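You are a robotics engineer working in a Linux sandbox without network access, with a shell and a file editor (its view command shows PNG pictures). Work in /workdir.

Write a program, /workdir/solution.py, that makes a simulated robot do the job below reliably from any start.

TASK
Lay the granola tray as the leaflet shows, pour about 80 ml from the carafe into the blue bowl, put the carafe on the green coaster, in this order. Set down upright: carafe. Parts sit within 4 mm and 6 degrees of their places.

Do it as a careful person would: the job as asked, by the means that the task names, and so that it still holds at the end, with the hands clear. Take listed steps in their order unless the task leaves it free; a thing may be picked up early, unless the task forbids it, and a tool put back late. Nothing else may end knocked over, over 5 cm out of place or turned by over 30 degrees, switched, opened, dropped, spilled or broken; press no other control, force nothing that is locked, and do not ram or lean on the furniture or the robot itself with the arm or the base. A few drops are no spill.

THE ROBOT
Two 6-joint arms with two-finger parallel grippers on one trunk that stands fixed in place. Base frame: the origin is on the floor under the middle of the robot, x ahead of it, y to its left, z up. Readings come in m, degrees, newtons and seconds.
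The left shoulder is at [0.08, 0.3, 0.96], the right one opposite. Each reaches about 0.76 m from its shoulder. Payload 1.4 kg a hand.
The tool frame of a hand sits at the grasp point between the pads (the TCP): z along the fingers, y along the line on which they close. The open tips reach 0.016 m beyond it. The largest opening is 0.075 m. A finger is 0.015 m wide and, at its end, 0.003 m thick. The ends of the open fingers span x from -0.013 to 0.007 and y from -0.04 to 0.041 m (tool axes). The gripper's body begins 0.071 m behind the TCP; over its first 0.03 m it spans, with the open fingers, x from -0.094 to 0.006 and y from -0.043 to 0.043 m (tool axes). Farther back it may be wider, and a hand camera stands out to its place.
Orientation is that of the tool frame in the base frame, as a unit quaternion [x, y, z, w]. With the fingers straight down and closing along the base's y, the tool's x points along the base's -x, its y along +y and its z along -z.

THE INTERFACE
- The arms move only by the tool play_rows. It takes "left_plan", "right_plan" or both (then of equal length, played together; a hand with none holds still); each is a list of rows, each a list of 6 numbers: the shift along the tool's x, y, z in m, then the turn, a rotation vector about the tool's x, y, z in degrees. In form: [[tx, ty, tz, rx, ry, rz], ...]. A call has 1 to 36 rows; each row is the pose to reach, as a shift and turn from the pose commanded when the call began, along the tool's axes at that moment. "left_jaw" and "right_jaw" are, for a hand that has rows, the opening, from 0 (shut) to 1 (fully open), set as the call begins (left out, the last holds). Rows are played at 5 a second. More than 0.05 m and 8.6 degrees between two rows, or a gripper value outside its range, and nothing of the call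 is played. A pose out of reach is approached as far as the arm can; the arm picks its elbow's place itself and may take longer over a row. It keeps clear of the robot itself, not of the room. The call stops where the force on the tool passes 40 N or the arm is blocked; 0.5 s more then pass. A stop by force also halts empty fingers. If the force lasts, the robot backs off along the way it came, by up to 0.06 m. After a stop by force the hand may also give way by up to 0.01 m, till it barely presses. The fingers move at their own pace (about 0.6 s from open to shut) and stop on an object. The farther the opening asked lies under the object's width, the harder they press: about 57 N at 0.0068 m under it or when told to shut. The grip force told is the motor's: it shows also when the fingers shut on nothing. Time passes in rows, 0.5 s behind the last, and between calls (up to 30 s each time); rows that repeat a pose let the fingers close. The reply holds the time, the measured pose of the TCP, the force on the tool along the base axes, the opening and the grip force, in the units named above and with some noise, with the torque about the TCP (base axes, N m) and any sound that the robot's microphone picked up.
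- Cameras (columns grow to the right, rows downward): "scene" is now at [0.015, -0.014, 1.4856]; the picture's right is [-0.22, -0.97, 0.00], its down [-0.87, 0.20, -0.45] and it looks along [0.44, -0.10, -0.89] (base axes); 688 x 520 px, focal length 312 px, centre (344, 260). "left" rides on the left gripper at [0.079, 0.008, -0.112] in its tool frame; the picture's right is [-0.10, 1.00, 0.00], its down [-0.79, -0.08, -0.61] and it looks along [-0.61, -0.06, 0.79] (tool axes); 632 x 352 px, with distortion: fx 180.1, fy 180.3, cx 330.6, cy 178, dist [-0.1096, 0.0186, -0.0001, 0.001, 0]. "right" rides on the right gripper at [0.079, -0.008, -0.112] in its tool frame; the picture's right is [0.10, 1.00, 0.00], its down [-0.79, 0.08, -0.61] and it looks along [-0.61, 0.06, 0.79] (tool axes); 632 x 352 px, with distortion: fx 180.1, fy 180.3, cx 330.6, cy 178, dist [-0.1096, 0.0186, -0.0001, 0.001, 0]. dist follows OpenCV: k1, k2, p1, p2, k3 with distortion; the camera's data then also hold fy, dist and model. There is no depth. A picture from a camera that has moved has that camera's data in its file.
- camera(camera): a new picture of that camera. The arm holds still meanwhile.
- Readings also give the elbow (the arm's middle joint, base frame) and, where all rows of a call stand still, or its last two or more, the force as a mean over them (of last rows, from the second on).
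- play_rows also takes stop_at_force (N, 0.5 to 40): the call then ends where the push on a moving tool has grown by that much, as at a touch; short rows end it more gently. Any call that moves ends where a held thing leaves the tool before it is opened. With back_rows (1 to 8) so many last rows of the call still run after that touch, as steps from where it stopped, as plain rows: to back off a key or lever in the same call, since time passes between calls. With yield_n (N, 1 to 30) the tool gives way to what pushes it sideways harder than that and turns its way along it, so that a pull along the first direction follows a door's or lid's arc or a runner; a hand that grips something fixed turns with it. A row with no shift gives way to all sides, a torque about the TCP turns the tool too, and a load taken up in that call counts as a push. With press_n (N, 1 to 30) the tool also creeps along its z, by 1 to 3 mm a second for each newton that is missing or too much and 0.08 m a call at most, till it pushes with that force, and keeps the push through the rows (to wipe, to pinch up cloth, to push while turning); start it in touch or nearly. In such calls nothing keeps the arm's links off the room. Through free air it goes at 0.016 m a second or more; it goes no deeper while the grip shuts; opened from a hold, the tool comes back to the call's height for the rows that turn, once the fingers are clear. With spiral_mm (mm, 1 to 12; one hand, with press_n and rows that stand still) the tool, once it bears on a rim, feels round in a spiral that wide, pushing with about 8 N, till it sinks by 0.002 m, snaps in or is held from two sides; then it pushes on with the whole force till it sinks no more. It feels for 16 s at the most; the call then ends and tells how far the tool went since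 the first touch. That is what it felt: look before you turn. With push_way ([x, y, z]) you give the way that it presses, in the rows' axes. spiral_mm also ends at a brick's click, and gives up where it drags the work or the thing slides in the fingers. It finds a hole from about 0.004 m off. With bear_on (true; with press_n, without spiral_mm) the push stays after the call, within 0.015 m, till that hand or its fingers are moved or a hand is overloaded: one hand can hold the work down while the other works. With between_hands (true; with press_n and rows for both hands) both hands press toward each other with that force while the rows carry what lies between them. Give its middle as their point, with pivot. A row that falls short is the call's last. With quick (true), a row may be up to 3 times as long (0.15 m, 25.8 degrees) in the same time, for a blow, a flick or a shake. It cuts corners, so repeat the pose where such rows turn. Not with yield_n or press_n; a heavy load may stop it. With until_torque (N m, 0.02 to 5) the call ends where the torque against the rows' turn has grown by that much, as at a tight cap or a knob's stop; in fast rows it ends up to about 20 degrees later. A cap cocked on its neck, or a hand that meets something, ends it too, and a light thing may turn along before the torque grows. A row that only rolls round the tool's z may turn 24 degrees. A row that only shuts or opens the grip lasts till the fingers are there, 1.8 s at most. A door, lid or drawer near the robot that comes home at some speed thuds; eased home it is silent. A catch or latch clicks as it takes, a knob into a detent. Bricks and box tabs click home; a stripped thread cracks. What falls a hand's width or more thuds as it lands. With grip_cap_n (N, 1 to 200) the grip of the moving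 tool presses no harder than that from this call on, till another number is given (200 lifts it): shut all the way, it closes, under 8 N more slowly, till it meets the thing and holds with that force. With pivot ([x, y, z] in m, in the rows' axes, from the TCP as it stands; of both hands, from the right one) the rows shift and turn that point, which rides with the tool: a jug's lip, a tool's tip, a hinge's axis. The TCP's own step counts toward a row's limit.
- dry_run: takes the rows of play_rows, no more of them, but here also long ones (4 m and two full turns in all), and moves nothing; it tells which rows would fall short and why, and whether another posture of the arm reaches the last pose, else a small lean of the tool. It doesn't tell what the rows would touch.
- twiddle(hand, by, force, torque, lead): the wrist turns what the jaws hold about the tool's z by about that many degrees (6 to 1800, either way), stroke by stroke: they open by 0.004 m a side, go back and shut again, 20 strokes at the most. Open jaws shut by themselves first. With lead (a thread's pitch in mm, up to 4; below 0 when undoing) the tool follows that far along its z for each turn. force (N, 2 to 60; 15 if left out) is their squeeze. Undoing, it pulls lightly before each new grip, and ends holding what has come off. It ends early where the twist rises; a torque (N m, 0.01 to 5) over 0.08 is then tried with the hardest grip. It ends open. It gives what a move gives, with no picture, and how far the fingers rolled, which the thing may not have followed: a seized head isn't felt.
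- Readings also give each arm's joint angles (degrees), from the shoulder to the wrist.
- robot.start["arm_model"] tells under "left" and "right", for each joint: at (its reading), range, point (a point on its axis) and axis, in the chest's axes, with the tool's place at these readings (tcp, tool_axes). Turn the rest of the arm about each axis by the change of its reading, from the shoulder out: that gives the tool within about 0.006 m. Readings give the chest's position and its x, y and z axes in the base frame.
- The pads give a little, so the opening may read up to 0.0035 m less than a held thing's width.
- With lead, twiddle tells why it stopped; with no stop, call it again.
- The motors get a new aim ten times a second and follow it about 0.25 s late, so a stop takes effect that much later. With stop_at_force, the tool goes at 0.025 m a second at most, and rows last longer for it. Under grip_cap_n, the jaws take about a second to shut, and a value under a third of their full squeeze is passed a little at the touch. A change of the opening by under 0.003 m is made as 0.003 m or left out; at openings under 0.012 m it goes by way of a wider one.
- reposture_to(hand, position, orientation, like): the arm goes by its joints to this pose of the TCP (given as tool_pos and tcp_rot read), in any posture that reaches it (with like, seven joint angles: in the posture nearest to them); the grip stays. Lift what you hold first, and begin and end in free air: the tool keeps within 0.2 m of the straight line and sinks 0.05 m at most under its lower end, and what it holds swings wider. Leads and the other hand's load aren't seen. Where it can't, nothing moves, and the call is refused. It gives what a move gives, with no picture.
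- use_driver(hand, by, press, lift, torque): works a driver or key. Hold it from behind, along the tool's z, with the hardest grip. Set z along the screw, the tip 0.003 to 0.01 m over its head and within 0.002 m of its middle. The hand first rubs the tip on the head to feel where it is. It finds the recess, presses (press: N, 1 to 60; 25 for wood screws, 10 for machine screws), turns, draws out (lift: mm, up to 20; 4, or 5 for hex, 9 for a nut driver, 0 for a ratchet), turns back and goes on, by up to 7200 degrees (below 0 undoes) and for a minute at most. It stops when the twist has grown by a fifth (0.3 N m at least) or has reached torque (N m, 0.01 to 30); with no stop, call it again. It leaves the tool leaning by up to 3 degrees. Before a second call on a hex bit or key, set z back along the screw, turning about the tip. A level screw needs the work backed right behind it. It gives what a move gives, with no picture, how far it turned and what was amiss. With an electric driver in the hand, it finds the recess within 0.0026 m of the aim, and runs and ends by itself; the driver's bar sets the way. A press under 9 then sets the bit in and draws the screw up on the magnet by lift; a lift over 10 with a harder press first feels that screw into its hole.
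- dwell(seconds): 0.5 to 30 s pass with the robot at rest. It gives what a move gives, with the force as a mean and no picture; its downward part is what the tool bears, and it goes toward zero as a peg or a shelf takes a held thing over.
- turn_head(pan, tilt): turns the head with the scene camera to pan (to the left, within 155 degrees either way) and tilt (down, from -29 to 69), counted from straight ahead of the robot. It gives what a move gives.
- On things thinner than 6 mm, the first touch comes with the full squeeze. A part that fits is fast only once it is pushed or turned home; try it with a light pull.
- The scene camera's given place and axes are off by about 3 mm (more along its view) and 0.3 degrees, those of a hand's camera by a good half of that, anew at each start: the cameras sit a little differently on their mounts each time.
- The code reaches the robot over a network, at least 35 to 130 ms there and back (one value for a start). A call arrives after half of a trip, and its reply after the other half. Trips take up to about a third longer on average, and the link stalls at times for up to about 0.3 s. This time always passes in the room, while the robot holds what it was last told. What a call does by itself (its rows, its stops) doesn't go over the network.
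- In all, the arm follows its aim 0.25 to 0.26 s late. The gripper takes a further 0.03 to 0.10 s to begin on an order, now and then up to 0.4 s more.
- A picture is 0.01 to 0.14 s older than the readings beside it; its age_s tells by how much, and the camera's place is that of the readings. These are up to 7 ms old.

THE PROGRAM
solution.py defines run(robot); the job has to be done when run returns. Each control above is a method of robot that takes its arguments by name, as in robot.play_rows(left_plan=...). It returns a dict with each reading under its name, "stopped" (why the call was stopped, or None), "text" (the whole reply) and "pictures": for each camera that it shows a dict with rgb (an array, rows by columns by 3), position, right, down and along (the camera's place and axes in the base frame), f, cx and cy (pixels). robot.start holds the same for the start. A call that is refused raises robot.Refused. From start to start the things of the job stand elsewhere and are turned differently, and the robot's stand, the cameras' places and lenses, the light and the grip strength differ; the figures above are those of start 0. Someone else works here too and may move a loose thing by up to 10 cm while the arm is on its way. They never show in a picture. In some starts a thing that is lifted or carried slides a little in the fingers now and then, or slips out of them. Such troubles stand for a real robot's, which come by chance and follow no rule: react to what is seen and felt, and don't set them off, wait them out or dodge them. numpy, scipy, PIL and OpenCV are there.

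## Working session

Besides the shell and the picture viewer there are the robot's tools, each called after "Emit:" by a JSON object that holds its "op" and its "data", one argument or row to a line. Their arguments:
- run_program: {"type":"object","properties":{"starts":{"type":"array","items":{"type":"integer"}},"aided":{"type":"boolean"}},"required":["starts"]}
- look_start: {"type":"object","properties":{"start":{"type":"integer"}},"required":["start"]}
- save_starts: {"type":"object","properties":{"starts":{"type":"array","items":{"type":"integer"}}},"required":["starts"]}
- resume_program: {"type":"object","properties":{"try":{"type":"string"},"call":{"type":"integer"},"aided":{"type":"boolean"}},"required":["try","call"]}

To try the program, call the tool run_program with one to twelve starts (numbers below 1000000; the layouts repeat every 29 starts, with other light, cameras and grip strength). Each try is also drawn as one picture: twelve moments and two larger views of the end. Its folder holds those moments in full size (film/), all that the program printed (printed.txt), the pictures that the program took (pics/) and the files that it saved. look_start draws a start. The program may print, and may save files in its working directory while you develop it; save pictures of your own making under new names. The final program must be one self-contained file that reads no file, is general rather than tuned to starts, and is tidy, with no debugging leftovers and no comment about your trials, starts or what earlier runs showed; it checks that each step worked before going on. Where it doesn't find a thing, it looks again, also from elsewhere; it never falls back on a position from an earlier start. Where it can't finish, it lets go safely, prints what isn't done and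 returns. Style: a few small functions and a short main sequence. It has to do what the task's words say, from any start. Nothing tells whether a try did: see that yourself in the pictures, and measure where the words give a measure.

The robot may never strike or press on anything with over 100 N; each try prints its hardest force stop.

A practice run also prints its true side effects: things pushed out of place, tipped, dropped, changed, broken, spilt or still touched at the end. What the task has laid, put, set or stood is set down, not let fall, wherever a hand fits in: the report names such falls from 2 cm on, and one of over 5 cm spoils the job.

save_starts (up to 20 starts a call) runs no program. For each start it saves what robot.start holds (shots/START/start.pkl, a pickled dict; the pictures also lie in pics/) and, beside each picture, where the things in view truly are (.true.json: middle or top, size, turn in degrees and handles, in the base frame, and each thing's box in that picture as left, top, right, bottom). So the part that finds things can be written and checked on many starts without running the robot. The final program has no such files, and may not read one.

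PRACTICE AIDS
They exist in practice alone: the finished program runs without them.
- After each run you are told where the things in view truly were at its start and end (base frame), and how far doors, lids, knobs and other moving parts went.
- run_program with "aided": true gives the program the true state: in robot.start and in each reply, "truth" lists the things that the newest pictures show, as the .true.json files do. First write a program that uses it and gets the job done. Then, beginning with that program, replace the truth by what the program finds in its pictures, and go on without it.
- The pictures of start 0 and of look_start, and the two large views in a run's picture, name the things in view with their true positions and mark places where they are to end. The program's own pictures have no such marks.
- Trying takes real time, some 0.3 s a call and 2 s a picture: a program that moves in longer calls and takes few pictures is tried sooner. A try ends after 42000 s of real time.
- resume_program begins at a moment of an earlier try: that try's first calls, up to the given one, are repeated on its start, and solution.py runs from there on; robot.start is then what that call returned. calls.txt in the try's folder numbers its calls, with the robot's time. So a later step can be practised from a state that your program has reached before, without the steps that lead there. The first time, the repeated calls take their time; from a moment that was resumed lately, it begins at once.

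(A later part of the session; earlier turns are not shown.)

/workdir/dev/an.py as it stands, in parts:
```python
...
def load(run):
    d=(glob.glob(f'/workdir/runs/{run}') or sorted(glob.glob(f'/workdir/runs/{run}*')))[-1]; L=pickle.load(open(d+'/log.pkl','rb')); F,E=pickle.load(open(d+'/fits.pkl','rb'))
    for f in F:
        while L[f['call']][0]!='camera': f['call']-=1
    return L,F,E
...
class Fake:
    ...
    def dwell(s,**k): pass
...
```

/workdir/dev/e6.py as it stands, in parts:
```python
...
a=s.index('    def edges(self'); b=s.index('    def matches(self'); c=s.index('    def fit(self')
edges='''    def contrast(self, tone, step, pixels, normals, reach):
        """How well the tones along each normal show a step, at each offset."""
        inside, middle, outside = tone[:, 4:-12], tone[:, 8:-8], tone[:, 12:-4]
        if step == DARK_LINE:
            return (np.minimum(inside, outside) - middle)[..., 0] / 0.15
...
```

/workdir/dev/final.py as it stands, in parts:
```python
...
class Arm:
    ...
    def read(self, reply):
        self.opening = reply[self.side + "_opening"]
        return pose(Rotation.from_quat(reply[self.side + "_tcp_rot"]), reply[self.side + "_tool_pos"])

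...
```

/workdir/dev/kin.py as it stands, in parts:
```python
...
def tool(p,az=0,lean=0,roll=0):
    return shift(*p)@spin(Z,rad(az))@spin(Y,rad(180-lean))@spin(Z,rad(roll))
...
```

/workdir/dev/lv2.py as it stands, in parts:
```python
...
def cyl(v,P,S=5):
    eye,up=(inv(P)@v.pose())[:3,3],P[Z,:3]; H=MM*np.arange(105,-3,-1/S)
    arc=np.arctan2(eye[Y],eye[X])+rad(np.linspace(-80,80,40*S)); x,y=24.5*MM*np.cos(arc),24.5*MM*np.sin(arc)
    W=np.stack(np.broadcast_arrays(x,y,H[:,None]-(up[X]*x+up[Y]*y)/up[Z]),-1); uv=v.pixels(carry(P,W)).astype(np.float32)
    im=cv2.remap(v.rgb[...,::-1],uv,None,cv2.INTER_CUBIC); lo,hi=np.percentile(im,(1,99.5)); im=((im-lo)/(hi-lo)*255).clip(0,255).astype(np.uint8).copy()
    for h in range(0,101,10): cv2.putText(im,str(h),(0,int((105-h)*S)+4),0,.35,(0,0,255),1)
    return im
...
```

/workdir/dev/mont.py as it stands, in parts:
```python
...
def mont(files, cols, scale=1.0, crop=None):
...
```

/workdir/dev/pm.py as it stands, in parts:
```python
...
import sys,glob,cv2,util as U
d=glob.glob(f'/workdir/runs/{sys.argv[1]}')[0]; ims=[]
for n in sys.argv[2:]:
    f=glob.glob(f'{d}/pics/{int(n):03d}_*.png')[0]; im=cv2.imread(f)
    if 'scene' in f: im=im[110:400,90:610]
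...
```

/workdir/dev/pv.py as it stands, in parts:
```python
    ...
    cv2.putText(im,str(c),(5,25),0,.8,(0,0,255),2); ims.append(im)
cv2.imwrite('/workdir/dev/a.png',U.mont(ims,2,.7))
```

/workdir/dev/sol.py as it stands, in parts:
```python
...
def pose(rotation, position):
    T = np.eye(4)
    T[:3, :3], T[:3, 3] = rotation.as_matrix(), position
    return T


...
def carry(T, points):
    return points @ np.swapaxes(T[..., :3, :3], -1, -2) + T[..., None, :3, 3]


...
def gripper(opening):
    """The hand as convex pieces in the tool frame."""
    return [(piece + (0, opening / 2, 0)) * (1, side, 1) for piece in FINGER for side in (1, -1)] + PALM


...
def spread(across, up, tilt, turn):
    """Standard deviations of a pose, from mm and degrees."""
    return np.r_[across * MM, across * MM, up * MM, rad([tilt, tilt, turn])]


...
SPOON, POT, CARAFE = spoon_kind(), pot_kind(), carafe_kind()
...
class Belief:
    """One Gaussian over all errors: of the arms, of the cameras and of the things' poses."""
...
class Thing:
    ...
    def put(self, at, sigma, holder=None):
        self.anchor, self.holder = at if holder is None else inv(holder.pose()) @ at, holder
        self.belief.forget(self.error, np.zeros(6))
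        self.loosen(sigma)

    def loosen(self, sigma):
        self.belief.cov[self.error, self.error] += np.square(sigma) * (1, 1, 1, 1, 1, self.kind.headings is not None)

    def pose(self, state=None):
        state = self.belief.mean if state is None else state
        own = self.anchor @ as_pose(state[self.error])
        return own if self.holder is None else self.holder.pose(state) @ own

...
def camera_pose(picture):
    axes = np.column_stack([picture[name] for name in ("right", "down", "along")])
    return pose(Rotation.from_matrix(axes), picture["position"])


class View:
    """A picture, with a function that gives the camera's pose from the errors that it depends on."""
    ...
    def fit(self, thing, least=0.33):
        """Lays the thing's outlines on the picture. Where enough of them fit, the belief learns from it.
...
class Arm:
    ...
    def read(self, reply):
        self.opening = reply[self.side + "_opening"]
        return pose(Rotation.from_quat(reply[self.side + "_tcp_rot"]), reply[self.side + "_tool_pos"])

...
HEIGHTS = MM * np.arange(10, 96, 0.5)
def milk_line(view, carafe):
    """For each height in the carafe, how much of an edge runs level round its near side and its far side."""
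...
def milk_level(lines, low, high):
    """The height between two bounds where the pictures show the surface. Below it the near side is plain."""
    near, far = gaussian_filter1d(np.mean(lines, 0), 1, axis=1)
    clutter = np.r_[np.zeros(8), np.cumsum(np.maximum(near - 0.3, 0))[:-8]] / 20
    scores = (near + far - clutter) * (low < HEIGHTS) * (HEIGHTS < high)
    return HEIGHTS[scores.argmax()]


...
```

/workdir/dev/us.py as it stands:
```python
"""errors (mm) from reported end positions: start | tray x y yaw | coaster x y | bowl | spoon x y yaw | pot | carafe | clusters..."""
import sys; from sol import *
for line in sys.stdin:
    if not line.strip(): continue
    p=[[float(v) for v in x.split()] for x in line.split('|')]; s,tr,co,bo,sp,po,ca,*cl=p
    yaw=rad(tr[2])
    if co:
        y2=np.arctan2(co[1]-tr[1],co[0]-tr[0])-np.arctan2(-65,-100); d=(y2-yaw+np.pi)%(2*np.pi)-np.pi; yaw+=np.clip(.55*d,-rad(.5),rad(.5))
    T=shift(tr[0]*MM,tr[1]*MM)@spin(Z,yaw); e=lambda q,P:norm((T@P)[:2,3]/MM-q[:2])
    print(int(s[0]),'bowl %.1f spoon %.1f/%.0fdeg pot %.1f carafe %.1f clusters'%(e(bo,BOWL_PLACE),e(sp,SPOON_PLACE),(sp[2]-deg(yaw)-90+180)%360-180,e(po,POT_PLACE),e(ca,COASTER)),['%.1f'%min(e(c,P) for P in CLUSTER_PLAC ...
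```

```bash
cd /workdir; cat > solution.py <<'E'
import pickle, numpy as np
def show(tag,r): print(tag,[(t['name'][:6],t['centre'],t['yaw'],t['tilt']) for t in r['truth'] if 'cluster' in t['name'] or t['name']=='carafe'],[l for l in r['text'].split('\n') if 'sound' in l or 'hear' in l])
def run(robot):
    L=pickle.load(open('/workdir/runs/033_start109/log.pkl','rb'))
    show('start',robot.start)
    for i in (337,338,339,340,341):
        n,k,_=L[i]; show(i,getattr(robot,n)(**k))
E
```

```text
(no output)
```

Emit:
{"op": "resume_program", "data": {
  "try": "033_start109",
  "call": 336,
  "aided": true
}}

```text
start 109: the program ran to its end; ended at 638 s after 5 calls; force stops 0; side effects: breakfast bottle is still touched; picture: runs/034_start109/film.png
truly, at the start (base frame, m): blue bowl middle [0.445, 0.347, 0.768], turned -93.0 degrees; breakfast spoon middle [0.456, -0.395, 0.754], turned 30.0 degrees; syrup pot middle [0.338, -0.33, 0.766], turned -61.0 degrees; large granola cluster middle [0.317, 0.47, 0.755], turned -93.0 degrees; large granola cluster middle [0.294, 0.401, 0.755], turned -43.0 degrees; large granola cluster middle [0.31, 0.331, 0.755], turned 7.0 degrees; bamboo granola tray middle [0.377, 0.078, 0.75], turned -15.0 degrees; carafe middle [0.457, -0.245, 0.8], turned -61.0 degrees; green coaster top [0.263, 0.042, 0.752], turned 165.0 degrees; breakfast fittings tray middle [0.419, -0.33, 0.745], turned -61.0 degrees; breakfast parts tray middle [0.388, 0.396, 0.745], turned -93.0 degrees; breakfast leaflet middle [0.68, 0.127, 0.873], turned -91.0 degrees; granola bar middle [0.56, -0.67, 0.748], turned -87.0 degrees
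truly, at the end (base frame, m): blue bowl middle [0.373, 0.089, 0.772], turned -146.0 degrees; breakfast spoon middle [0.48, 0.05, 0.758], turned 75.0 degrees; syrup pot middle [0.29, 0.173, 0.77], turned 146.0 degrees; large granola cluster middle [0.355, 0.087, 0.763], turned -169.0 degrees; large granola cluster middle [0.387, 0.078, 0.763], turned 170.0 degrees; large granola cluster middle [0.379, 0.11, 0.763], turned 161.0 degrees; bamboo granola tray middle [0.377, 0.078, 0.75], turned -15.0 degrees; carafe middle [0.388, 0.06, 0.862], turned -15.0 degrees; green coaster top [0.263, 0.042, 0.752], turned 165.0 degrees; breakfast leaflet middle [0.68, 0.127, 0.873], turned -91.0 degrees; breakfast parts tray middle [0.388, 0.396, 0.745], turned -93.0 degrees; breakfast fittings tray middle [0.419, -0.33, 0.745], turned -60.0 degrees
start [('large ', [0.355, 0.087, 0.763], -169.0, 0), ('large ', [0.387, 0.078, 0.763], 170.0, 0), ('large ', [0.378, 0.11, 0.763], 161.0, 0), ('carafe', [0.396, 0.044, 0.866], -5.0, 45)] []
337 [('large ', [0.355, 0.087, 0.763], -169.0, 0), ('large ', [0.387, 0.078, 0.763], 170.0, 0), ('large ', [0.379, 0.11, 0.763], 161.0, 0), ('carafe', [0.402, 0.039, 0.838], 20.0, 80)] []
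338 [('large ', [0.355, 0.087, 0.763], -169.0, 0), ('large ', [0.387, 0.078, 0.763], 170.0, 0), ('large ', [0.379, 0.11, 0.763], 161.0, 0), ('carafe', [0.403, 0.039, 0.838], 20.0, 80)] []
339 [('large ', [0.355, 0.087, 0.763], -169.0, 0), ('large ', [0.387, 0.078, 0.763], 170.0, 0), ('large ', [0.379, 0.11, 0.763], 161.0, 0), ('carafe', [0.403, 0.039, 0.838], 20.0, 80)] []
340 [('large ', [0.355, 0.087, 0.763], -169.0, 0), ('large ', [0.387, 0.078, 0.763], 170.0, 0), ('large ', [0.379, 0.11, 0.763], 161.0, 0), ('carafe', [0.388, 0.059, 0.862], -15.0, 11)] []
341 [('large ', [0.355, 0.087, 0.763], -169.0, 0), ('large ', [0.387, 0.078, 0.763], 170.0, 0), ('large ', [0.379, 0.11, 0.763], 161.0, 0), ('carafe', [0.388, 0.06, 0.862], -15.0, 11)] []
```

```bash
cd /workdir; cat > solution.py <<'E'
import pickle, numpy as np
last=[None]
def show(tag,r):
    s=[(t['centre'],t['yaw'],t['tilt']) for t in r['truth'] if 'cluster' in t['name']]
    if s!=last[0]: print(tag,s,[(t['centre'],t['tilt']) for t in r['truth'] if t['name']=='carafe'])
    last[0]=s
from scipy.spatial.transform import Rotation as R
def T(row):
    M=np.eye(4); M[:3,:3]=R.from_rotvec(row[3:],degrees=True).as_matrix(); M[:3,3]=row[:3]; return M
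def row(M): return [*M[:3,3],*R.from_matrix(M[:3,:3]).as_rotvec(degrees=True)]
def stepwise(robot,tag,rows):
    P=np.eye(4)
    for j,r in enumerate(rows):
        show(f'{tag}.{j}',robot.play_rows(right_plan=[[float(v) for v in row(np.linalg.inv(P)@T(r))]])); P=T(r)
def run(robot):
    L=pickle.load(open('/workdir/runs/033_start109/log.pkl','rb'))
    show('start',robot.start)
    stepwise(robot,337,L[337][1]['right_plan'])
    for j in range(10): show(f'dwell{j}',robot.dwell(seconds=3))
    stepwise(robot,340,L[340][1]['right_plan'])
    for i in range(341,353):
        n,k,_=L[i]
        if n!='camera': show(i,getattr(robot,n)(**k))
    for j in range(5): show(f'dwell{j}',robot.dwell(seconds=20))
E
```

```text
(no output)
```

Emit:
{"op": "resume_program", "data": {
  "try": "033_start109",
  "call": 336,
  "aided": true
}}

```text
start 109: the program ran to its end; ended at 824 s after 66 calls; force stops 0; side effects: breakfast bottle is still touched; picture: runs/035_start109/film.png
truly, at the start (base frame, m): blue bowl middle [0.445, 0.347, 0.768], turned -93.0 degrees; breakfast spoon middle [0.456, -0.395, 0.754], turned 30.0 degrees; syrup pot middle [0.338, -0.33, 0.766], turned -61.0 degrees; large granola cluster middle [0.317, 0.47, 0.755], turned -93.0 degrees; large granola cluster middle [0.294, 0.401, 0.755], turned -43.0 degrees; large granola cluster middle [0.31, 0.331, 0.755], turned 7.0 degrees; bamboo granola tray middle [0.377, 0.078, 0.75], turned -15.0 degrees; carafe middle [0.457, -0.245, 0.8], turned -61.0 degrees; green coaster top [0.263, 0.042, 0.752], turned 165.0 degrees; breakfast fittings tray middle [0.419, -0.33, 0.745], turned -61.0 degrees; breakfast parts tray middle [0.388, 0.396, 0.745], turned -93.0 degrees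; breakfast leaflet middle [0.68, 0.127, 0.873], turned -91.0 degrees; granola bar middle [0.56, -0.67, 0.748], turned -87.0 degrees
truly, at the end (base frame, m): blue bowl middle [0.373, 0.089, 0.772], turned -146.0 degrees; breakfast spoon middle [0.48, 0.05, 0.758], turned 75.0 degrees; syrup pot middle [0.29, 0.173, 0.77], turned 146.0 degrees; large granola cluster middle [0.355, 0.087, 0.763], turned -169.0 degrees; large granola cluster middle [0.379, 0.11, 0.763], turned 161.0 degrees; bamboo granola tray middle [0.377, 0.078, 0.75], turned -15.0 degrees; carafe middle [0.382, 0.064, 0.856], turned -16.0 degrees; green coaster top [0.263, 0.042, 0.752], turned 165.0 degrees; breakfast leaflet middle [0.68, 0.127, 0.873], turned -91.0 degrees; breakfast parts tray middle [0.388, 0.396, 0.745], turned -93.0 degrees; breakfast fittings tray middle [0.419, -0.33, 0.745], turned -60.0 degrees
start [([0.355, 0.087, 0.763], -169.0, 0), ([0.387, 0.078, 0.763], 170.0, 0), ([0.378, 0.11, 0.763], 161.0, 0)] [([0.396, 0.044, 0.866], 45)]
346 [([0.355, 0.087, 0.763], -169.0, 0), ([0.387, 0.078, 0.763], 170.0, 0), ([0.379, 0.11, 0.763], 161.0, 0)] [([0.402, 0.041, 0.838], 84)]
```

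```bash
cd /workdir; cp dev/final.py solution.py; cp -r dev/parts dev/parts_c10; cmp dev/final.py solution.py && python -c "import ast;ast.parse(open('solution.py').read())"; grep -n "open(\|truth\|/workdir" solution.py
```

```text
(no output)
```

Emit:
{"op": "run_program", "data": {
  "starts": [111,112,113,114,115,116,117,118,119,120]
}}

```text
start 111: the program ran to its end; ended at 853 s after 517 calls; force stops 0; side effects: none; picture: runs/036_start111/film.png
truly, at the start (base frame, m): blue bowl middle [0.55, 0.312, 0.768], turned -98.0 degrees; breakfast spoon middle [0.479, -0.417, 0.754], turned 5.0 degrees; syrup pot middle [0.4, -0.308, 0.766], turned -85.0 degrees; large granola cluster middle [0.431, 0.443, 0.755], turned -98.0 degrees; large granola cluster middle [0.403, 0.377, 0.755], turned -48.0 degrees; large granola cluster middle [0.413, 0.305, 0.755], turned 2.0 degrees; bamboo granola tray middle [0.46, 0.036, 0.75], turned -84.0 degrees; carafe middle [0.543, -0.281, 0.8], turned -85.0 degrees; green coaster top [0.385, 0.128, 0.752], turned 96.0 degrees; breakfast fittings tray middle [0.473, -0.342, 0.745], turned -85.0 degrees; breakfast parts tray middle [0.496, 0.365, 0.745], turned -98.0 degrees
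truly, at the end (base frame, m): blue bowl middle [0.472, 0.044, 0.772], turned -149.0 degrees; breakfast spoon middle [0.473, -0.072, 0.758], turned 7.0 degrees; syrup pot middle [0.517, 0.15, 0.77], turned -48.0 degrees; large granola cluster middle [0.491, 0.048, 0.763], turned -174.0 degrees; large granola cluster middle [0.461, 0.025, 0.763], turned 138.0 degrees; large granola cluster middle [0.459, 0.061, 0.763], turned -112.0 degrees; bamboo granola tray middle [0.46, 0.036, 0.75], turned -84.0 degrees; carafe middle [0.385, 0.126, 0.808], turned -57.0 degrees; green coaster top [0.385, 0.128, 0.752], turned 96.0 degrees
78 ml poured

start 112: the program ran to its end; ended at 599 s after 344 calls; force stops 0; side effects: none; picture: runs/036_start112/film.png
truly, at the start (base frame, m): blue bowl middle [0.509, 0.162, 0.768], turned -88.0 degrees; breakfast spoon middle [0.452, -0.602, 0.754], turned -28.0 degrees; syrup pot middle [0.445, -0.467, 0.766], turned -118.0 degrees; large granola cluster middle [0.37, 0.272, 0.755], turned -88.0 degrees; large granola cluster middle [0.353, 0.201, 0.755], turned -38.0 degrees; large granola cluster middle [0.376, 0.133, 0.755], turned 12.0 degrees; bamboo granola tray middle [0.437, -0.139, 0.75], turned -105.0 degrees; carafe middle [0.58, -0.523, 0.8], turned -118.0 degrees; green coaster top [0.4, -0.025, 0.752], turned 75.0 degrees; breakfast parts tray middle [0.448, 0.205, 0.745], turned -88.0 degrees; breakfast fittings tray middle [0.488, -0.536, 0.745], turned -118.0 degrees; breakfast leaflet middle [0.743, -0.099, 0.873], turned -91.0 degrees
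truly, at the end (base frame, m): blue bowl middle [0.451, -0.135, 0.772], turned -82.0 degrees; breakfast spoon middle [0.409, -0.244, 0.758], turned -15.0 degrees; syrup pot middle [0.531, -0.052, 0.77], turned -5.0 degrees; large granola cluster middle [0.471, -0.141, 0.763], turned -33.0 degrees; large granola cluster middle [0.446, -0.117, 0.763], turned -14.0 degrees; large granola cluster middle [0.436, -0.151, 0.763], turned 7.0 degrees; bamboo granola tray middle [0.437, -0.139, 0.75], turned -105.0 degrees; carafe middle [0.399, -0.027, 0.808], turned -4.0 degrees; green coaster top [0.4, -0.025, 0.752], turned 75.0 degrees; breakfast fittings tray middle [0.488, -0.536, 0.745], turned -118.0 degrees
85 ml poured

start 113: the program ran to its end; ended at 729 s after 405 calls; force stops 0; side effects: none; picture: runs/036_start113/film.png
truly, at the start (base frame, m): blue bowl middle [0.509, 0.345, 0.768], turned -81.0 degrees; breakfast spoon middle [0.496, -0.361, 0.754], turned 81.0 degrees; syrup pot middle [0.371, -0.412, 0.766], turned -9.0 degrees; large granola cluster middle [0.359, 0.438, 0.755], turned -81.0 degrees; large granola cluster middle [0.35, 0.366, 0.755], turned -31.0 degrees; large granola cluster middle [0.38, 0.301, 0.755], turned 19.0 degrees; bamboo granola tray middle [0.433, 0.027, 0.75], turned -73.0 degrees; carafe middle [0.379, -0.267, 0.8], turned -9.0 degrees; green coaster top [0.342, 0.104, 0.752], turned 107.0 degrees; breakfast fittings tray middle [0.422, -0.349, 0.745], turned -9.0 degrees; breakfast parts tray middle [0.443, 0.381, 0.745], turned -81.0 degrees; breakfast leaflet middle [0.733, -0.011, 0.873], turned -83.0 degrees
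truly, at the end (base frame, m): blue bowl middle [0.444, 0.034, 0.772], turned -92.0 degrees; breakfast spoon middle [0.464, -0.077, 0.758], turned 17.0 degrees; syrup pot middle [0.466, 0.15, 0.77], turned 126.0 degrees; bamboo granola tray middle [0.433, 0.027, 0.75], turned -73.0 degrees; carafe middle [0.341, 0.104, 0.808], turned -32.0 degrees; breakfast fittings tray middle [0.422, -0.349, 0.745], turned -9.0 degrees; breakfast parts tray middle [0.444, 0.381, 0.745], turned -81.0 degrees
the bowl is not where it was; looking again
84 ml poured

start 114: the program ran to its end; ended at 732 s after 399 calls; force stops 0; side effects: none; picture: runs/036_start114/film.png
truly, at the start (base frame, m): blue bowl middle [0.507, 0.373, 0.768], turned -80.0 degrees; breakfast spoon middle [0.481, -0.273, 0.754], turned 100.0 degrees; syrup pot middle [0.38, -0.361, 0.766], turned 10.0 degrees; large granola cluster middle [0.355, 0.463, 0.755], turned -80.0 degrees; large granola cluster middle [0.347, 0.391, 0.755], turned -30.0 degrees; large granola cluster middle [0.379, 0.326, 0.755], turned 20.0 degrees; bamboo granola tray middle [0.412, 0.063, 0.75], turned -85.0 degrees; carafe middle [0.34, -0.221, 0.8], turned 10.0 degrees; green coaster top [0.339, 0.157, 0.752], turned 95.0 degrees; breakfast fittings tray middle [0.408, -0.286, 0.745], turned 10.0 degrees; breakfast parts tray middle [0.441, 0.407, 0.745], turned -80.0 degrees; granola bar middle [0.61, -0.67, 0.748], turned -87.0 degrees
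truly, at the end (base frame, m): blue bowl middle [0.425, 0.071, 0.772], turned -120.0 degrees; breakfast spoon middle [0.423, -0.044, 0.758], turned 5.0 degrees; syrup pot middle [0.472, 0.177, 0.77], turned 54.0 degrees; large granola cluster middle [0.414, 0.086, 0.763], turned -109.0 degrees; bamboo granola tray middle [0.412, 0.063, 0.75], turned -85.0 degrees; carafe middle [0.339, 0.159, 0.808], turned 24.0 degrees; breakfast parts tray middle [0.441, 0.408, 0.745], turned -81.0 degrees
92 ml poured

start 115: the program ran to its end; ended at 1051 s after 652 calls; force stops 0; side effects: none; picture: runs/036_start115/film.png
truly, at the start (base frame, m): blue bowl middle [0.603, 0.208, 0.768], turned -85.0 degrees; breakfast spoon middle [0.447, -0.478, 0.754], turned -86.0 degrees; syrup pot middle [0.557, -0.4, 0.766], turned -176.0 degrees; large granola cluster middle [0.459, 0.312, 0.755], turned -85.0 degrees; large granola cluster middle [0.445, 0.24, 0.755], turned -35.0 degrees; large granola cluster middle [0.471, 0.173, 0.755], turned 15.0 degrees; bamboo granola tray middle [0.518, -0.097, 0.75], turned -70.0 degrees; carafe middle [0.583, -0.543, 0.8], turned -176.0 degrees; green coaster top [0.423, -0.025, 0.752], turned 110.0 degrees; breakfast parts tray middle [0.539, 0.248, 0.745], turned -85.0 degrees; breakfast fittings tray middle [0.522, -0.473, 0.745], turned -176.0 degrees
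truly, at the end (base frame, m): blue bowl middle [0.533, -0.093, 0.772], turned -98.0 degrees; breakfast spoon middle [0.56, -0.203, 0.758], turned 20.0 degrees; syrup pot middle [0.55, 0.022, 0.77], turned -87.0 degrees; large granola cluster middle [0.551, -0.088, 0.763], turned 164.0 degrees; large granola cluster middle [0.516, -0.081, 0.763], turned -67.0 degrees; bamboo granola tray middle [0.522, -0.103, 0.75], turned -70.0 degrees; carafe middle [0.427, -0.029, 0.808], turned -79.0 degrees
the right arm was stopped: stopped in row 12 (right hand): the held thing left the tool; the commanded pose is now the measured one; looking again
79 ml poured

start 116: the program ran to its end; ended at 698 s after 411 calls; force stops 0; side effects: none; picture: runs/036_start116/film.png
truly, at the start (base frame, m): blue bowl middle [0.607, 0.191, 0.768], turned -94.0 degrees; breakfast spoon middle [0.5, -0.549, 0.754], turned -19.0 degrees; syrup pot middle [0.472, -0.417, 0.766], turned -109.0 degrees; large granola cluster middle [0.48, 0.314, 0.755], turned -94.0 degrees; large granola cluster middle [0.456, 0.246, 0.755], turned -44.0 degrees; large granola cluster middle [0.471, 0.175, 0.755], turned 6.0 degrees; bamboo granola tray middle [0.506, -0.115, 0.75], turned -104.0 degrees; carafe middle [0.614, -0.451, 0.8], turned -109.0 degrees; green coaster top [0.467, -0.002, 0.752], turned 76.0 degrees; breakfast parts tray middle [0.55, 0.24, 0.745], turned -94.0 degrees; breakfast fittings tray middle [0.525, -0.478, 0.745], turned -109.0 degrees
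truly, at the end (base frame, m): blue bowl middle [0.519, -0.111, 0.772], turned -116.0 degrees; breakfast spoon middle [0.481, -0.219, 0.758], turned -14.0 degrees; syrup pot middle [0.597, -0.026, 0.77], turned -25.0 degrees; large granola cluster middle [0.505, -0.126, 0.763], turned -107.0 degrees; large granola cluster middle [0.537, -0.115, 0.763], turned -61.0 degrees; large granola cluster middle [0.514, -0.092, 0.763], turned 51.0 degrees; bamboo granola tray middle [0.506, -0.115, 0.75], turned -104.0 degrees; carafe middle [0.469, 0.001, 0.808], turned -11.0 degrees; green coaster top [0.467, -0.002, 0.752], turned 76.0 degrees
79 ml poured

start 117: the program ran to its end; ended at 820 s after 466 calls; force stops 0; side effects: none; picture: runs/036_start117/film.png
truly, at the start (base frame, m): blue bowl middle [0.458, 0.287, 0.768], turned -79.0 degrees; breakfast spoon middle [0.332, -0.368, 0.754], turned -171.0 degrees; syrup pot middle [0.419, -0.47, 0.766], turned 99.0 degrees; large granola cluster middle [0.304, 0.375, 0.755], turned -79.0 degrees; large granola cluster middle [0.298, 0.302, 0.755], turned -29.0 degrees; large granola cluster middle [0.331, 0.238, 0.755], turned 21.0 degrees; bamboo granola tray middle [0.346, -0.048, 0.75], turned -91.0 degrees; carafe middle [0.278, -0.508, 0.8], turned 99.0 degrees; green coaster top [0.282, 0.053, 0.752], turned 89.0 degrees; breakfast parts tray middle [0.391, 0.32, 0.745], turned -79.0 degrees; breakfast fittings tray middle [0.344, -0.442, 0.745], turned 99.0 degrees; breakfast leaflet middle [0.684, -0.045, 0.873], turned -92.0 degrees
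truly, at the end (base frame, m): blue bowl middle [0.359, -0.043, 0.772], turned -116.0 degrees; breakfast spoon middle [0.346, -0.156, 0.758], turned -1.0 degrees; syrup pot middle [0.417, 0.061, 0.77], turned -120.0 degrees; large granola cluster middle [0.38, -0.04, 0.763], turned 177.0 degrees; large granola cluster middle [0.349, -0.024, 0.763], turned -19.0 degrees; large granola cluster middle [0.35, -0.057, 0.763], turned -9.0 degrees; bamboo granola tray middle [0.347, -0.047, 0.75], turned -91.0 degrees; carafe middle [0.283, 0.053, 0.808], turned -71.0 degrees; green coaster top [0.283, 0.053, 0.752], turned 89.0 degrees; breakfast fittings tray middle [0.344, -0.442, 0.745], turned 99.0 degrees; breakfast parts tray middle [0.391, 0.32, 0.745], turned -79.0 degrees
79 ml poured

start 118: the program ran to its end; ended at 858 s after 506 calls; force stops 0; side effects: none; picture: runs/036_start118/film.png
truly, at the start (base frame, m): blue bowl middle [0.553, 0.187, 0.768], turned -84.0 degrees; breakfast spoon middle [0.429, -0.445, 0.754], turned -105.0 degrees; syrup pot middle [0.558, -0.407, 0.766], turned 165.0 degrees; large granola cluster middle [0.407, 0.287, 0.755], turned -84.0 degrees; large granola cluster middle [0.395, 0.216, 0.755], turned -34.0 degrees; large granola cluster middle [0.422, 0.149, 0.755], turned 16.0 degrees; bamboo granola tray middle [0.482, -0.097, 0.75], turned -92.0 degrees; carafe middle [0.535, -0.551, 0.8], turned 165.0 degrees; green coaster top [0.421, 0.005, 0.752], turned 88.0 degrees; breakfast parts tray middle [0.489, 0.226, 0.745], turned -84.0 degrees; breakfast fittings tray middle [0.501, -0.464, 0.745], turned 165.0 degrees
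truly, at the end (base frame, m): blue bowl middle [0.493, -0.091, 0.772], turned -93.0 degrees; breakfast spoon middle [0.48, -0.205, 0.758], turned -2.0 degrees; syrup pot middle [0.555, 0.009, 0.77], turned -105.0 degrees; large granola cluster middle [0.486, -0.111, 0.763], turned -53.0 degrees; large granola cluster middle [0.514, -0.094, 0.763], turned -105.0 degrees; large granola cluster middle [0.487, -0.074, 0.763], turned 64.0 degrees; bamboo granola tray middle [0.483, -0.097, 0.75], turned -92.0 degrees; carafe middle [0.421, 0.006, 0.808], turned -55.0 degrees; green coaster top [0.421, 0.005, 0.752], turned 88.0 degrees
the fingers missed the cluster; looking again
83 ml poured

start 119: the program ran to its end; ended at 904 s after 531 calls; force stops 0; side effects: none; picture: runs/036_start119/film.png
truly, at the start (base frame, m): blue bowl middle [0.545, 0.39, 0.768], turned -88.0 degrees; breakfast spoon middle [0.573, -0.227, 0.754], turned 177.0 degrees; syrup pot middle [0.638, -0.345, 0.766], turned 87.0 degrees; large granola cluster middle [0.407, 0.499, 0.755], turned -88.0 degrees; large granola cluster middle [0.389, 0.429, 0.755], turned -38.0 degrees; large granola cluster middle [0.412, 0.36, 0.755], turned 12.0 degrees; bamboo granola tray middle [0.517, 0.118, 0.75], turned -97.0 degrees; carafe middle [0.492, -0.353, 0.8], turned 87.0 degrees; green coaster top [0.465, 0.225, 0.752], turned 83.0 degrees; breakfast parts tray middle [0.484, 0.433, 0.745], turned -88.0 degrees; breakfast fittings tray middle [0.57, -0.302, 0.745], turned 87.0 degrees; breakfast leaflet middle [0.779, 0.095, 0.873], turned -92.0 degrees
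truly, at the end (base frame, m): blue bowl middle [0.532, 0.122, 0.772], turned -110.0 degrees; breakfast spoon middle [0.507, 0.011, 0.758], turned -7.0 degrees; syrup pot middle [0.601, 0.214, 0.77], turned -180.0 degrees; bamboo granola tray middle [0.519, 0.117, 0.75], turned -98.0 degrees; carafe middle [0.467, 0.224, 0.808], turned 176.0 degrees; green coaster top [0.468, 0.224, 0.752], turned 82.0 degrees
81 ml poured

start 120: the program ran to its end; ended at 731 s after 429 calls; force stops 0; side effects: none; picture: runs/036_start120/film.png
truly, at the start (base frame, m): blue bowl middle [0.566, 0.174, 0.768], turned -87.0 degrees; breakfast spoon middle [0.461, -0.534, 0.754], turned 1.0 degrees; syrup pot middle [0.388, -0.421, 0.766], turned -89.0 degrees; large granola cluster middle [0.425, 0.282, 0.755], turned -87.0 degrees; large granola cluster middle [0.409, 0.211, 0.755], turned -37.0 degrees; large granola cluster middle [0.433, 0.143, 0.755], turned 13.0 degrees; bamboo granola tray middle [0.458, -0.113, 0.75], turned -81.0 degrees; carafe middle [0.533, -0.402, 0.8], turned -89.0 degrees; green coaster top [0.378, -0.024, 0.752], turned 99.0 degrees; breakfast parts tray middle [0.504, 0.216, 0.745], turned -87.0 degrees; breakfast fittings tray middle [0.459, -0.459, 0.745], turned -89.0 degrees; breakfast leaflet middle [0.776, -0.175, 0.873], turned -94.0 degrees
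truly, at the end (base frame, m): blue bowl middle [0.468, -0.103, 0.772], turned -119.0 degrees; breakfast spoon middle [0.475, -0.22, 0.758], turned 9.0 degrees; syrup pot middle [0.508, 0.006, 0.77], turned 61.0 degrees; large granola cluster middle [0.457, -0.091, 0.763], turned 162.0 degrees; large granola cluster middle [0.464, -0.123, 0.763], turned -57.0 degrees; large granola cluster middle [0.488, -0.101, 0.763], turned -41.0 degrees; bamboo granola tray middle [0.458, -0.113, 0.75], turned -81.0 degrees; carafe middle [0.378, -0.024, 0.808], turned -29.0 degrees; green coaster top [0.378, -0.024, 0.752], turned 99.0 degrees; breakfast fittings tray middle [0.459, -0.459, 0.745], turned -89.0 degrees
81 ml poured
```

```bash
cd /workdir/dev; python us.py <<'E'
111|460 36 -84|385 128|472 44|473 -72 7|517 150|385 126|491 48|461 25|459 61
112|437 -139 -105|400 -25|451 -135|409 -244 -15|531 -52|399 -27|471 -141|446 -117|436 -151
113|433 27 -73|342 104|444 34|464 -77 17|466 150|341 104
114|412 63 -85|339 157|425 71|423 -44 5|472 177|339 159|414 86
115|522 -103 -70||533 -93|560 -203 20|550 22|427 -29|551 -88|516 -81
116|506 -115 -104|467 -2|519 -111|481 -219 -14|597 -26|469 1|505 -126|537 -115|514 -92
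117|347 -47 -91|283 53|359 -43|346 -156 -1|417 61|283 53|380 -40|349 -24|350 -57
118|483 -97 -92|421 5|493 -91|480 -205 -2|555 9|421 6|486 -111|514 -94|487 -74
119|519 117 -98|468 224|532 122|507 11 -7|601 214|467 224
120|458 -113 -81|378 -24|468 -103|475 -220 9|508 6|378 -24|457 -91|464 -123|488 -101
E
ls ../runs/036_start114 ../runs/036_start114/film; tail -60 ../runs/036_start114/calls.txt | tr '\n' ';'; ls ../runs/036_start114/pics/*.png | tail -32 | xargs -n1 basename | tr '\n' ' '
```

```text
111 bowl 1.0 spoon 1.7/1deg pot 1.0 carafe 2.6 clusters ['2.7', '2.4', '2.0']
112 bowl 1.6 spoon 0.7/0deg pot 0.5 carafe 1.8 clusters ['2.0', '1.0', '0.9']
113 bowl 2.6 spoon 0.7/0deg pot 0.8 carafe 0.8 clusters []
114 bowl 1.8 spoon 1.9/0deg pot 1.6 carafe 1.9 clusters ['1.8']
115 bowl 1.8 spoon 1.8/0deg pot 1.1 carafe 2.3 clusters ['2.0', '0.4']
116 bowl 1.1 spoon 1.4/-0deg pot 1.3 carafe 3.8 clusters ['0.5', '2.1', '1.3']
117 bowl 1.9 spoon 1.0/-0deg pot 1.1 carafe 0.8 clusters ['1.9', '0.5', '1.4']
118 bowl 2.2 spoon 0.5/-0deg pot 0.6 carafe 1.0 clusters ['3.2', '2.1', '1.1']
119 bowl 0.7 spoon 2.8/1deg pot 0.9 carafe 1.4 clusters []
120 bowl 2.4 spoon 0.4/0deg pot 1.8 carafe 0.4 clusters ['1.1', '2.2', '1.2']
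../runs/036_start114:
calls.txt
film
film.png
pics
printed.txt
solution.py

../runs/036_start114/film:
00_0s.png
01_38s.png
02_63s.png
03_97s.png
04_141s.png
05_197s.png
06_254s.png
07_359s.png
08_455s.png
09_592s.png
10_627s.png
11_732s.png
340 612.3 s play_rows;341 614.1 s play_rows;342 615.4 s play_rows;343 615.5 s camera;344 617.5 s play_rows;345 617.6 s camera;346 619.7 s play_rows;347 619.8 s camera;348 620.0 s camera;349 626.5 s play_rows;350 628.0 s play_rows;351 628.1 s camera;352 631.7 s play_rows;353 631.8 s camera;354 638.0 s play_rows;355 641.6 s dwell;356 641.7 s camera;357 646.7 s play_rows;358 646.8 s camera;359 649.1 s play_rows;360 649.2 s camera;361 652.9 s play_rows;362 653.0 s camera;363 660.0 s play_rows;364 663.6 s dwell;365 663.7 s camera;366 668.9 s play_rows;367 669.0 s camera;368 671.1 s play_rows;369 671.2 s camera;370 675.1 s play_rows;371 675.2 s camera;372 682.9 s play_rows;373 686.5 s dwell;374 686.5 s camera;375 691.9 s play_rows;376 692.0 s camera;377 694.2 s play_rows;378 694.3 s camera;379 698.0 s play_rows;380 698.1 s camera;381 699.6 s play_rows;382 699.7 s camera;383 701.1 s play_rows;384 702.3 s play_rows;385 704.1 s play_rows;386 704.2 s camera;387 705.6 s play_rows;388 707.0 s play_rows;389 707.1 s camera;390 708.4 s play_rows;391 709.6 s play_rows;392 710.9 s play_rows;393 713.1 s play_rows;394 714.9 s play_rows;395 720.8 s play_rows;396 720.9 s camera;397 725.1 s play_rows;398 725.2 s camera;399 731.9 s play_rows;356_left.png 359_left.png 361_left.png 363_left.png 366_right.png 368_right.png 372_scene.png 376_left.png 380_left.png 384_left.png 386_left.png 388_left.png 389_left.png 393_left.png 395_left.png 398_left.png 400_left.png 402_left.png 404_left.png 408_left.png 410_left.png 412_left.png 414_left.png 417_left.png 419_left.png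 421_left.png 424_left.png 426_left.png 430_left.png 433_left.png 440_left.png 442_left.png 
```

View /workdir/runs/036_start114/film.png

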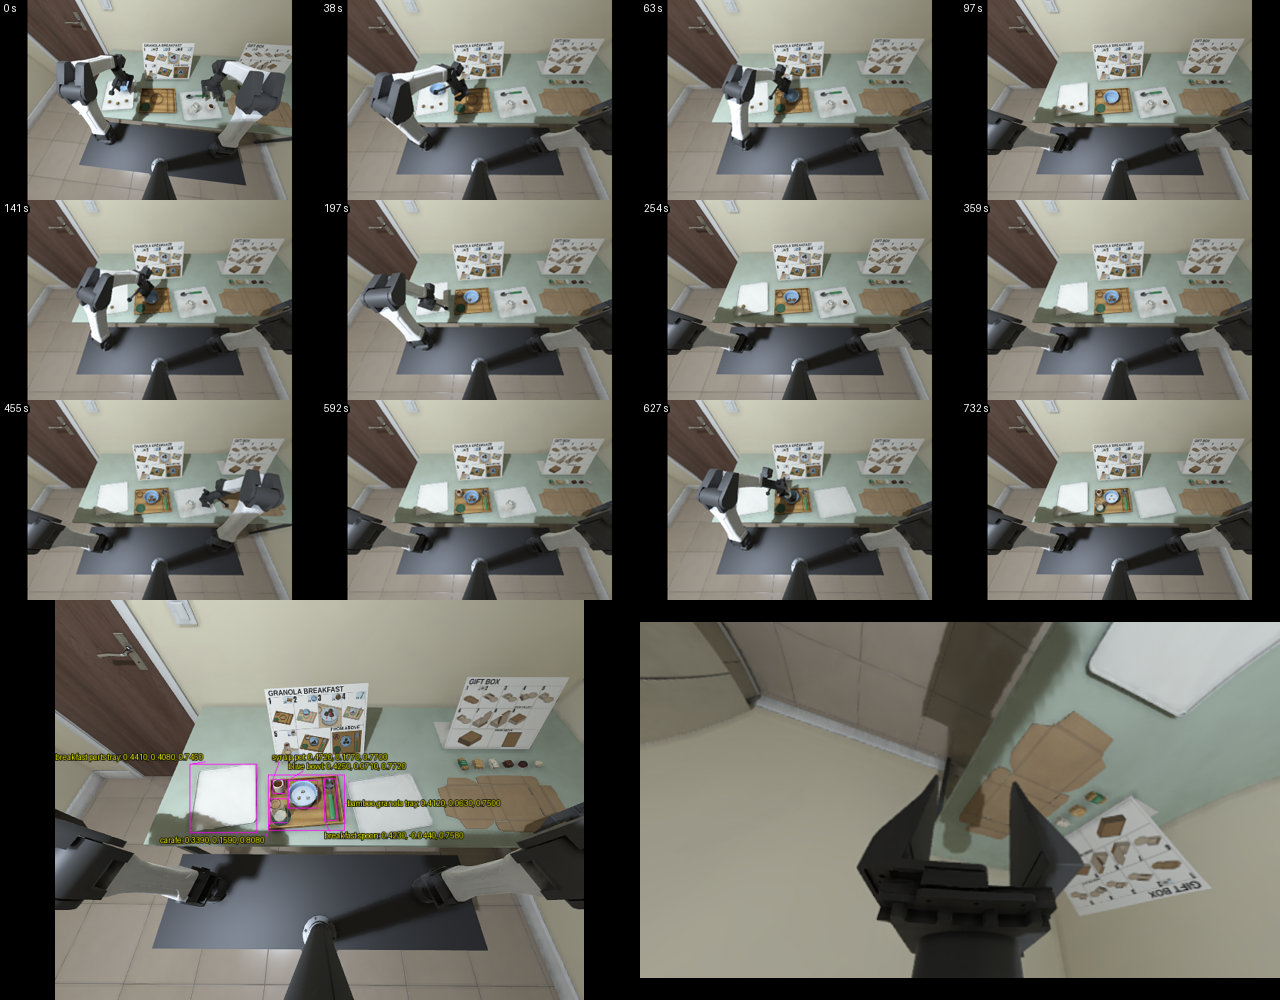

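```bash
cd /workdir/dev; cat > pz.py <<'E'
"""pz.py RUN n n n: a try's own hand pictures, middle part, upright and enlarged"""
import sys,glob,cv2,util as U
d=glob.glob(f'/workdir/runs/{sys.argv[1]}')[0]; ims=[]
for n in sys.argv[2:]:
    f=glob.glob(f'{d}/pics/{int(n):03d}_*.png')[0]; im=cv2.rotate(cv2.imread(f),cv2.ROTATE_180)[70:330,226:376]
    im=cv2.resize(im,None,fx=2.4,fy=2.4,interpolation=cv2.INTER_CUBIC); cv2.putText(im,f.split('/')[-1],(5,20),0,.6,(0,0,255),2); ims.append(im)
cv2.imwrite('/workdir/dev/a.png',U.mont(ims,min(5,len(ims)),1))
E
python pz.py 036_start114 389 393 400 402 410 412 419 421; cat lv2.py | head -40
```

```text
from an import *
def cyl(v,P,S=5):
    eye,up=(inv(P)@v.pose())[:3,3],P[Z,:3]; H=MM*np.arange(105,-3,-1/S)
    arc=np.arctan2(eye[Y],eye[X])+rad(np.linspace(-80,80,40*S)); x,y=24.5*MM*np.cos(arc),24.5*MM*np.sin(arc)
    W=np.stack(np.broadcast_arrays(x,y,H[:,None]-(up[X]*x+up[Y]*y)/up[Z]),-1); uv=v.pixels(carry(P,W)).astype(np.float32)
    im=cv2.remap(v.rgb[...,::-1],uv,None,cv2.INTER_CUBIC); lo,hi=np.percentile(im,(1,99.5)); im=((im-lo)/(hi-lo)*255).clip(0,255).astype(np.uint8).copy()
    for h in range(0,101,10): cv2.putText(im,str(h),(0,int((105-h)*S)+4),0,.35,(0,0,255),1)
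    return im
def get(L,F,c):
    f=[f for f in F if f['call']<=c and f['name']=='carafe'][-1]; T,v,th=restore(L,f); T.see(v,th); return f,v,th
if __name__=='__main__':
    ims=[];raw=[]
    for a in sys.argv[1:]:
        run,cs=a.split(':'); L,F,E=load(run)
        for c in cs.split(','):
            f,v,th=get(L,F,int(c)); im=cyl(v,th.pose()); line=milk_line(v,th); pad=np.full((len(im),60,3),255,np.uint8)
            for h,s,t in zip(HEIGHTS,*line): cv2.circle(pad,(int(s*59),int((105-h*1e3)*5)),1,(0,0,0),-1); cv2.circle(pad,(int(t*59),int((105-h*1e3)*5)),1,(255,0,0),-1)
            cv2.putText(im,'%.1f'%(1e3*milk_level([line],0,1)),(130,15),0,.6,(255,0,0),2)
            cv2.putText(im,'%d %.0f'%(f['call'],deg(slant(th.pose()))),(40,15),0,.5,(0,0,255),2)
            ims.append(np.hstack([im,pad]))
    cv2.imwrite('a.png',U.mont(ims,min(7,len(ims)),1))
```

View /workdir/dev/a.png

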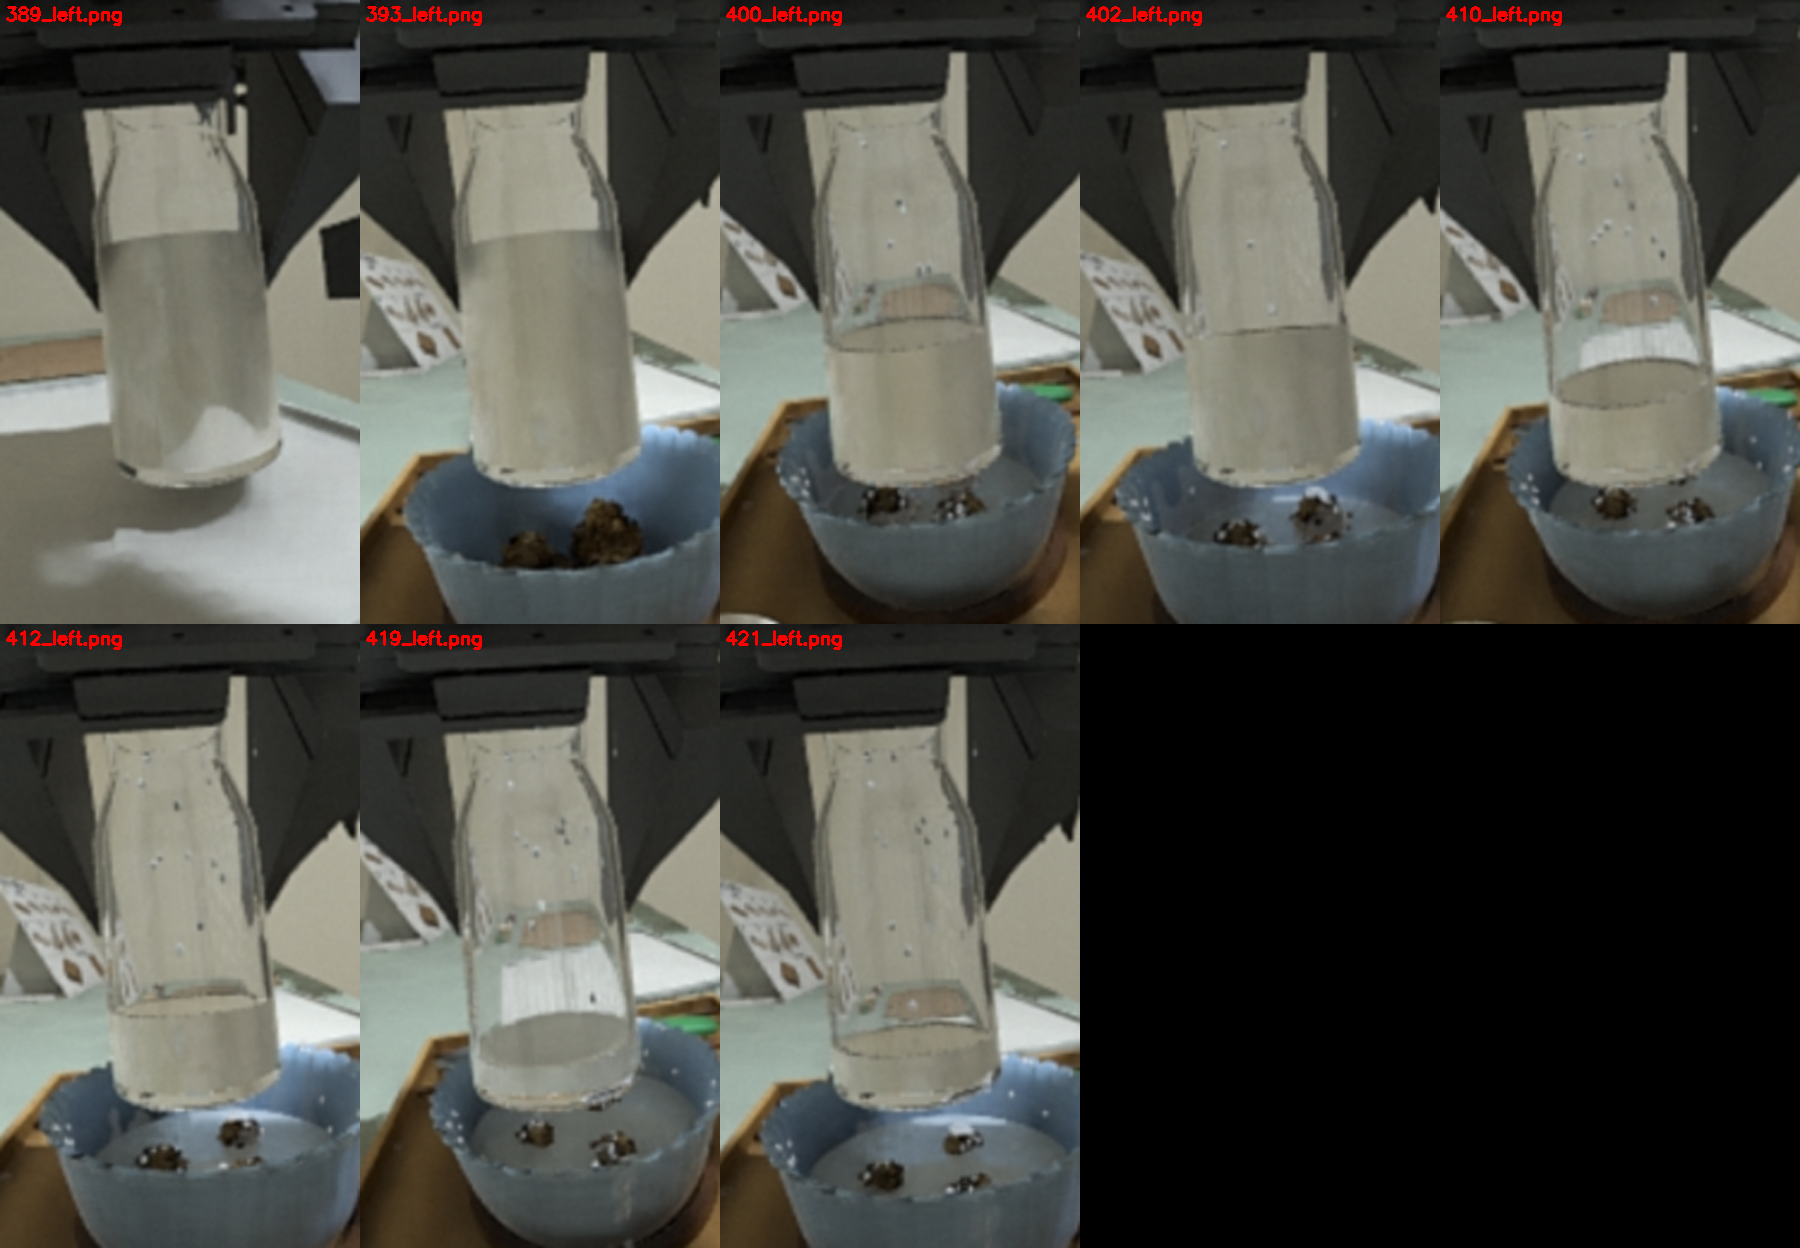

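```bash
cd /workdir/dev; cat ../runs/036_start114/pics/412_left.json; cat > lu.py <<'E'
"""lu.py RUN n n ..: levels in a try's own pictures, from a fresh fit of the carafe in the hand"""
from an import *
import json
from lv2 import cyl
def pic(d,n):
    f=glob.glob(f'{d}/pics/{int(n):03d}_*.png')[0]; p=json.load(open(f[:-3]+'json')); p['rgb']=cv2.imread(f)[...,::-1]; return p,'left' if 'left' in f else 'right'
S0=pickle.load(open(glob.glob('/workdir/shots/*/start.pkl')[0],'rb'))
def mount(side): return inv(pose(Rotation.from_quat(S0[side+'_tcp_rot']),S0[side+'_tool_pos']))@camera_pose(S0['pictures'][side])
def fitted(d,n,tilt=0):
    p,side=pic(d,n); cam=camera_pose(p); tool=cam@inv(mount(side)); best=None
    for g in CARAFE.grips:
        B=Belief(); v=View(p,B,lambda s:cam,np.zeros(0,int),[carry(tool,q) for q in gripper(.051)[:5]]); th=Thing(B,CARAFE)
        th.put(tool@inv(g),spread(4,5,4,0)); View.debug=None
        for _ in range(3): ok=v.fit(th); th.loosen(spread(1.5,2,2,0))
        s=View.debug['good'].sum() if View.debug else 0
        if best is None or s>best[0]: best=s,v,th
    s,v,th=best; P=th.pose()
    # the true vertical: the carafe's axis, tipped back by the planned tilt
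    way=P[:3,2]*(1,1,0); ax=np.cross(P[:3,2],tool[:3,0]*0+np.cross(tool[:3,1],P[:3,2])); 
    f=np.cross(tool[:3,1],P[:3,2]); f*=np.sign(f@tool[:3,2]); f/=norm(f); up=P[:3,2]*np.cos(rad(tilt))-f*np.sin(rad(tilt))
    R=pose(Rotation.align_vectors([[0,0,1]],[up])[0],(0,0,0)); v.pose_of=lambda s:R@cam; th.put(R@P,np.zeros(6)); return s,v,th
if __name__=='__main__':
    d=glob.glob(f'/workdir/runs/{sys.argv[1]}')[0]; ims=[]; 
    for a in sys.argv[2:]:
        lines=[]
        for b in a.split('+'):
            n,_,t=b.partition(':'); s,v,th=fitted(d,n,float(t or 0)); im=cyl(v,th.pose()); line=milk_line(v,th); lines.append(line); pad=np.full((len(im),60,3),255,np.uint8)
            for h,x,y in zip(HEIGHTS,*line): cv2.circle(pad,(int(x*59),int((105-h*1e3)*5)),1,(0,0,0),-1); cv2.circle(pad,(int(y*59),int((105-h*1e3)*5)),1,(255,0,0),-1)
            cv2.putText(im,'%s %.1f'%(n,1e3*milk_level([line],0,1)),(60,15),0,.6,(255,0,0),2); ims.append(np.hstack([im,pad]))
        print(a,'%.0f'%s,1e3*milk_level(lines,0,1))
    cv2.imwrite('a.png',U.mont(ims,min(4,len(ims)),1))
E
python lu.py 036_start114 389+393:2 400:10+402 410:10+412 419:10+421
```

```text
{"position": [0.4198, 0.2366, 0.8468], "right": [0.9965, 0.0785, -0.029], "down": [0.0199, 0.1154, 0.9931], "along": [0.0813, -0.9902, 0.1134], "f": 180.1, "cx": 330.6, "cy": 178.0, "fy": 180.3, "dist": [-0.1096, 0.0186, -0.0001, 0.001, 0], "model": "radial", "age_s": 0.021}389+393:2 78 73.0
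400:10+402 80 45.5
410:10+412 74 28.5
419:10+421 78 18.000000000000004
```

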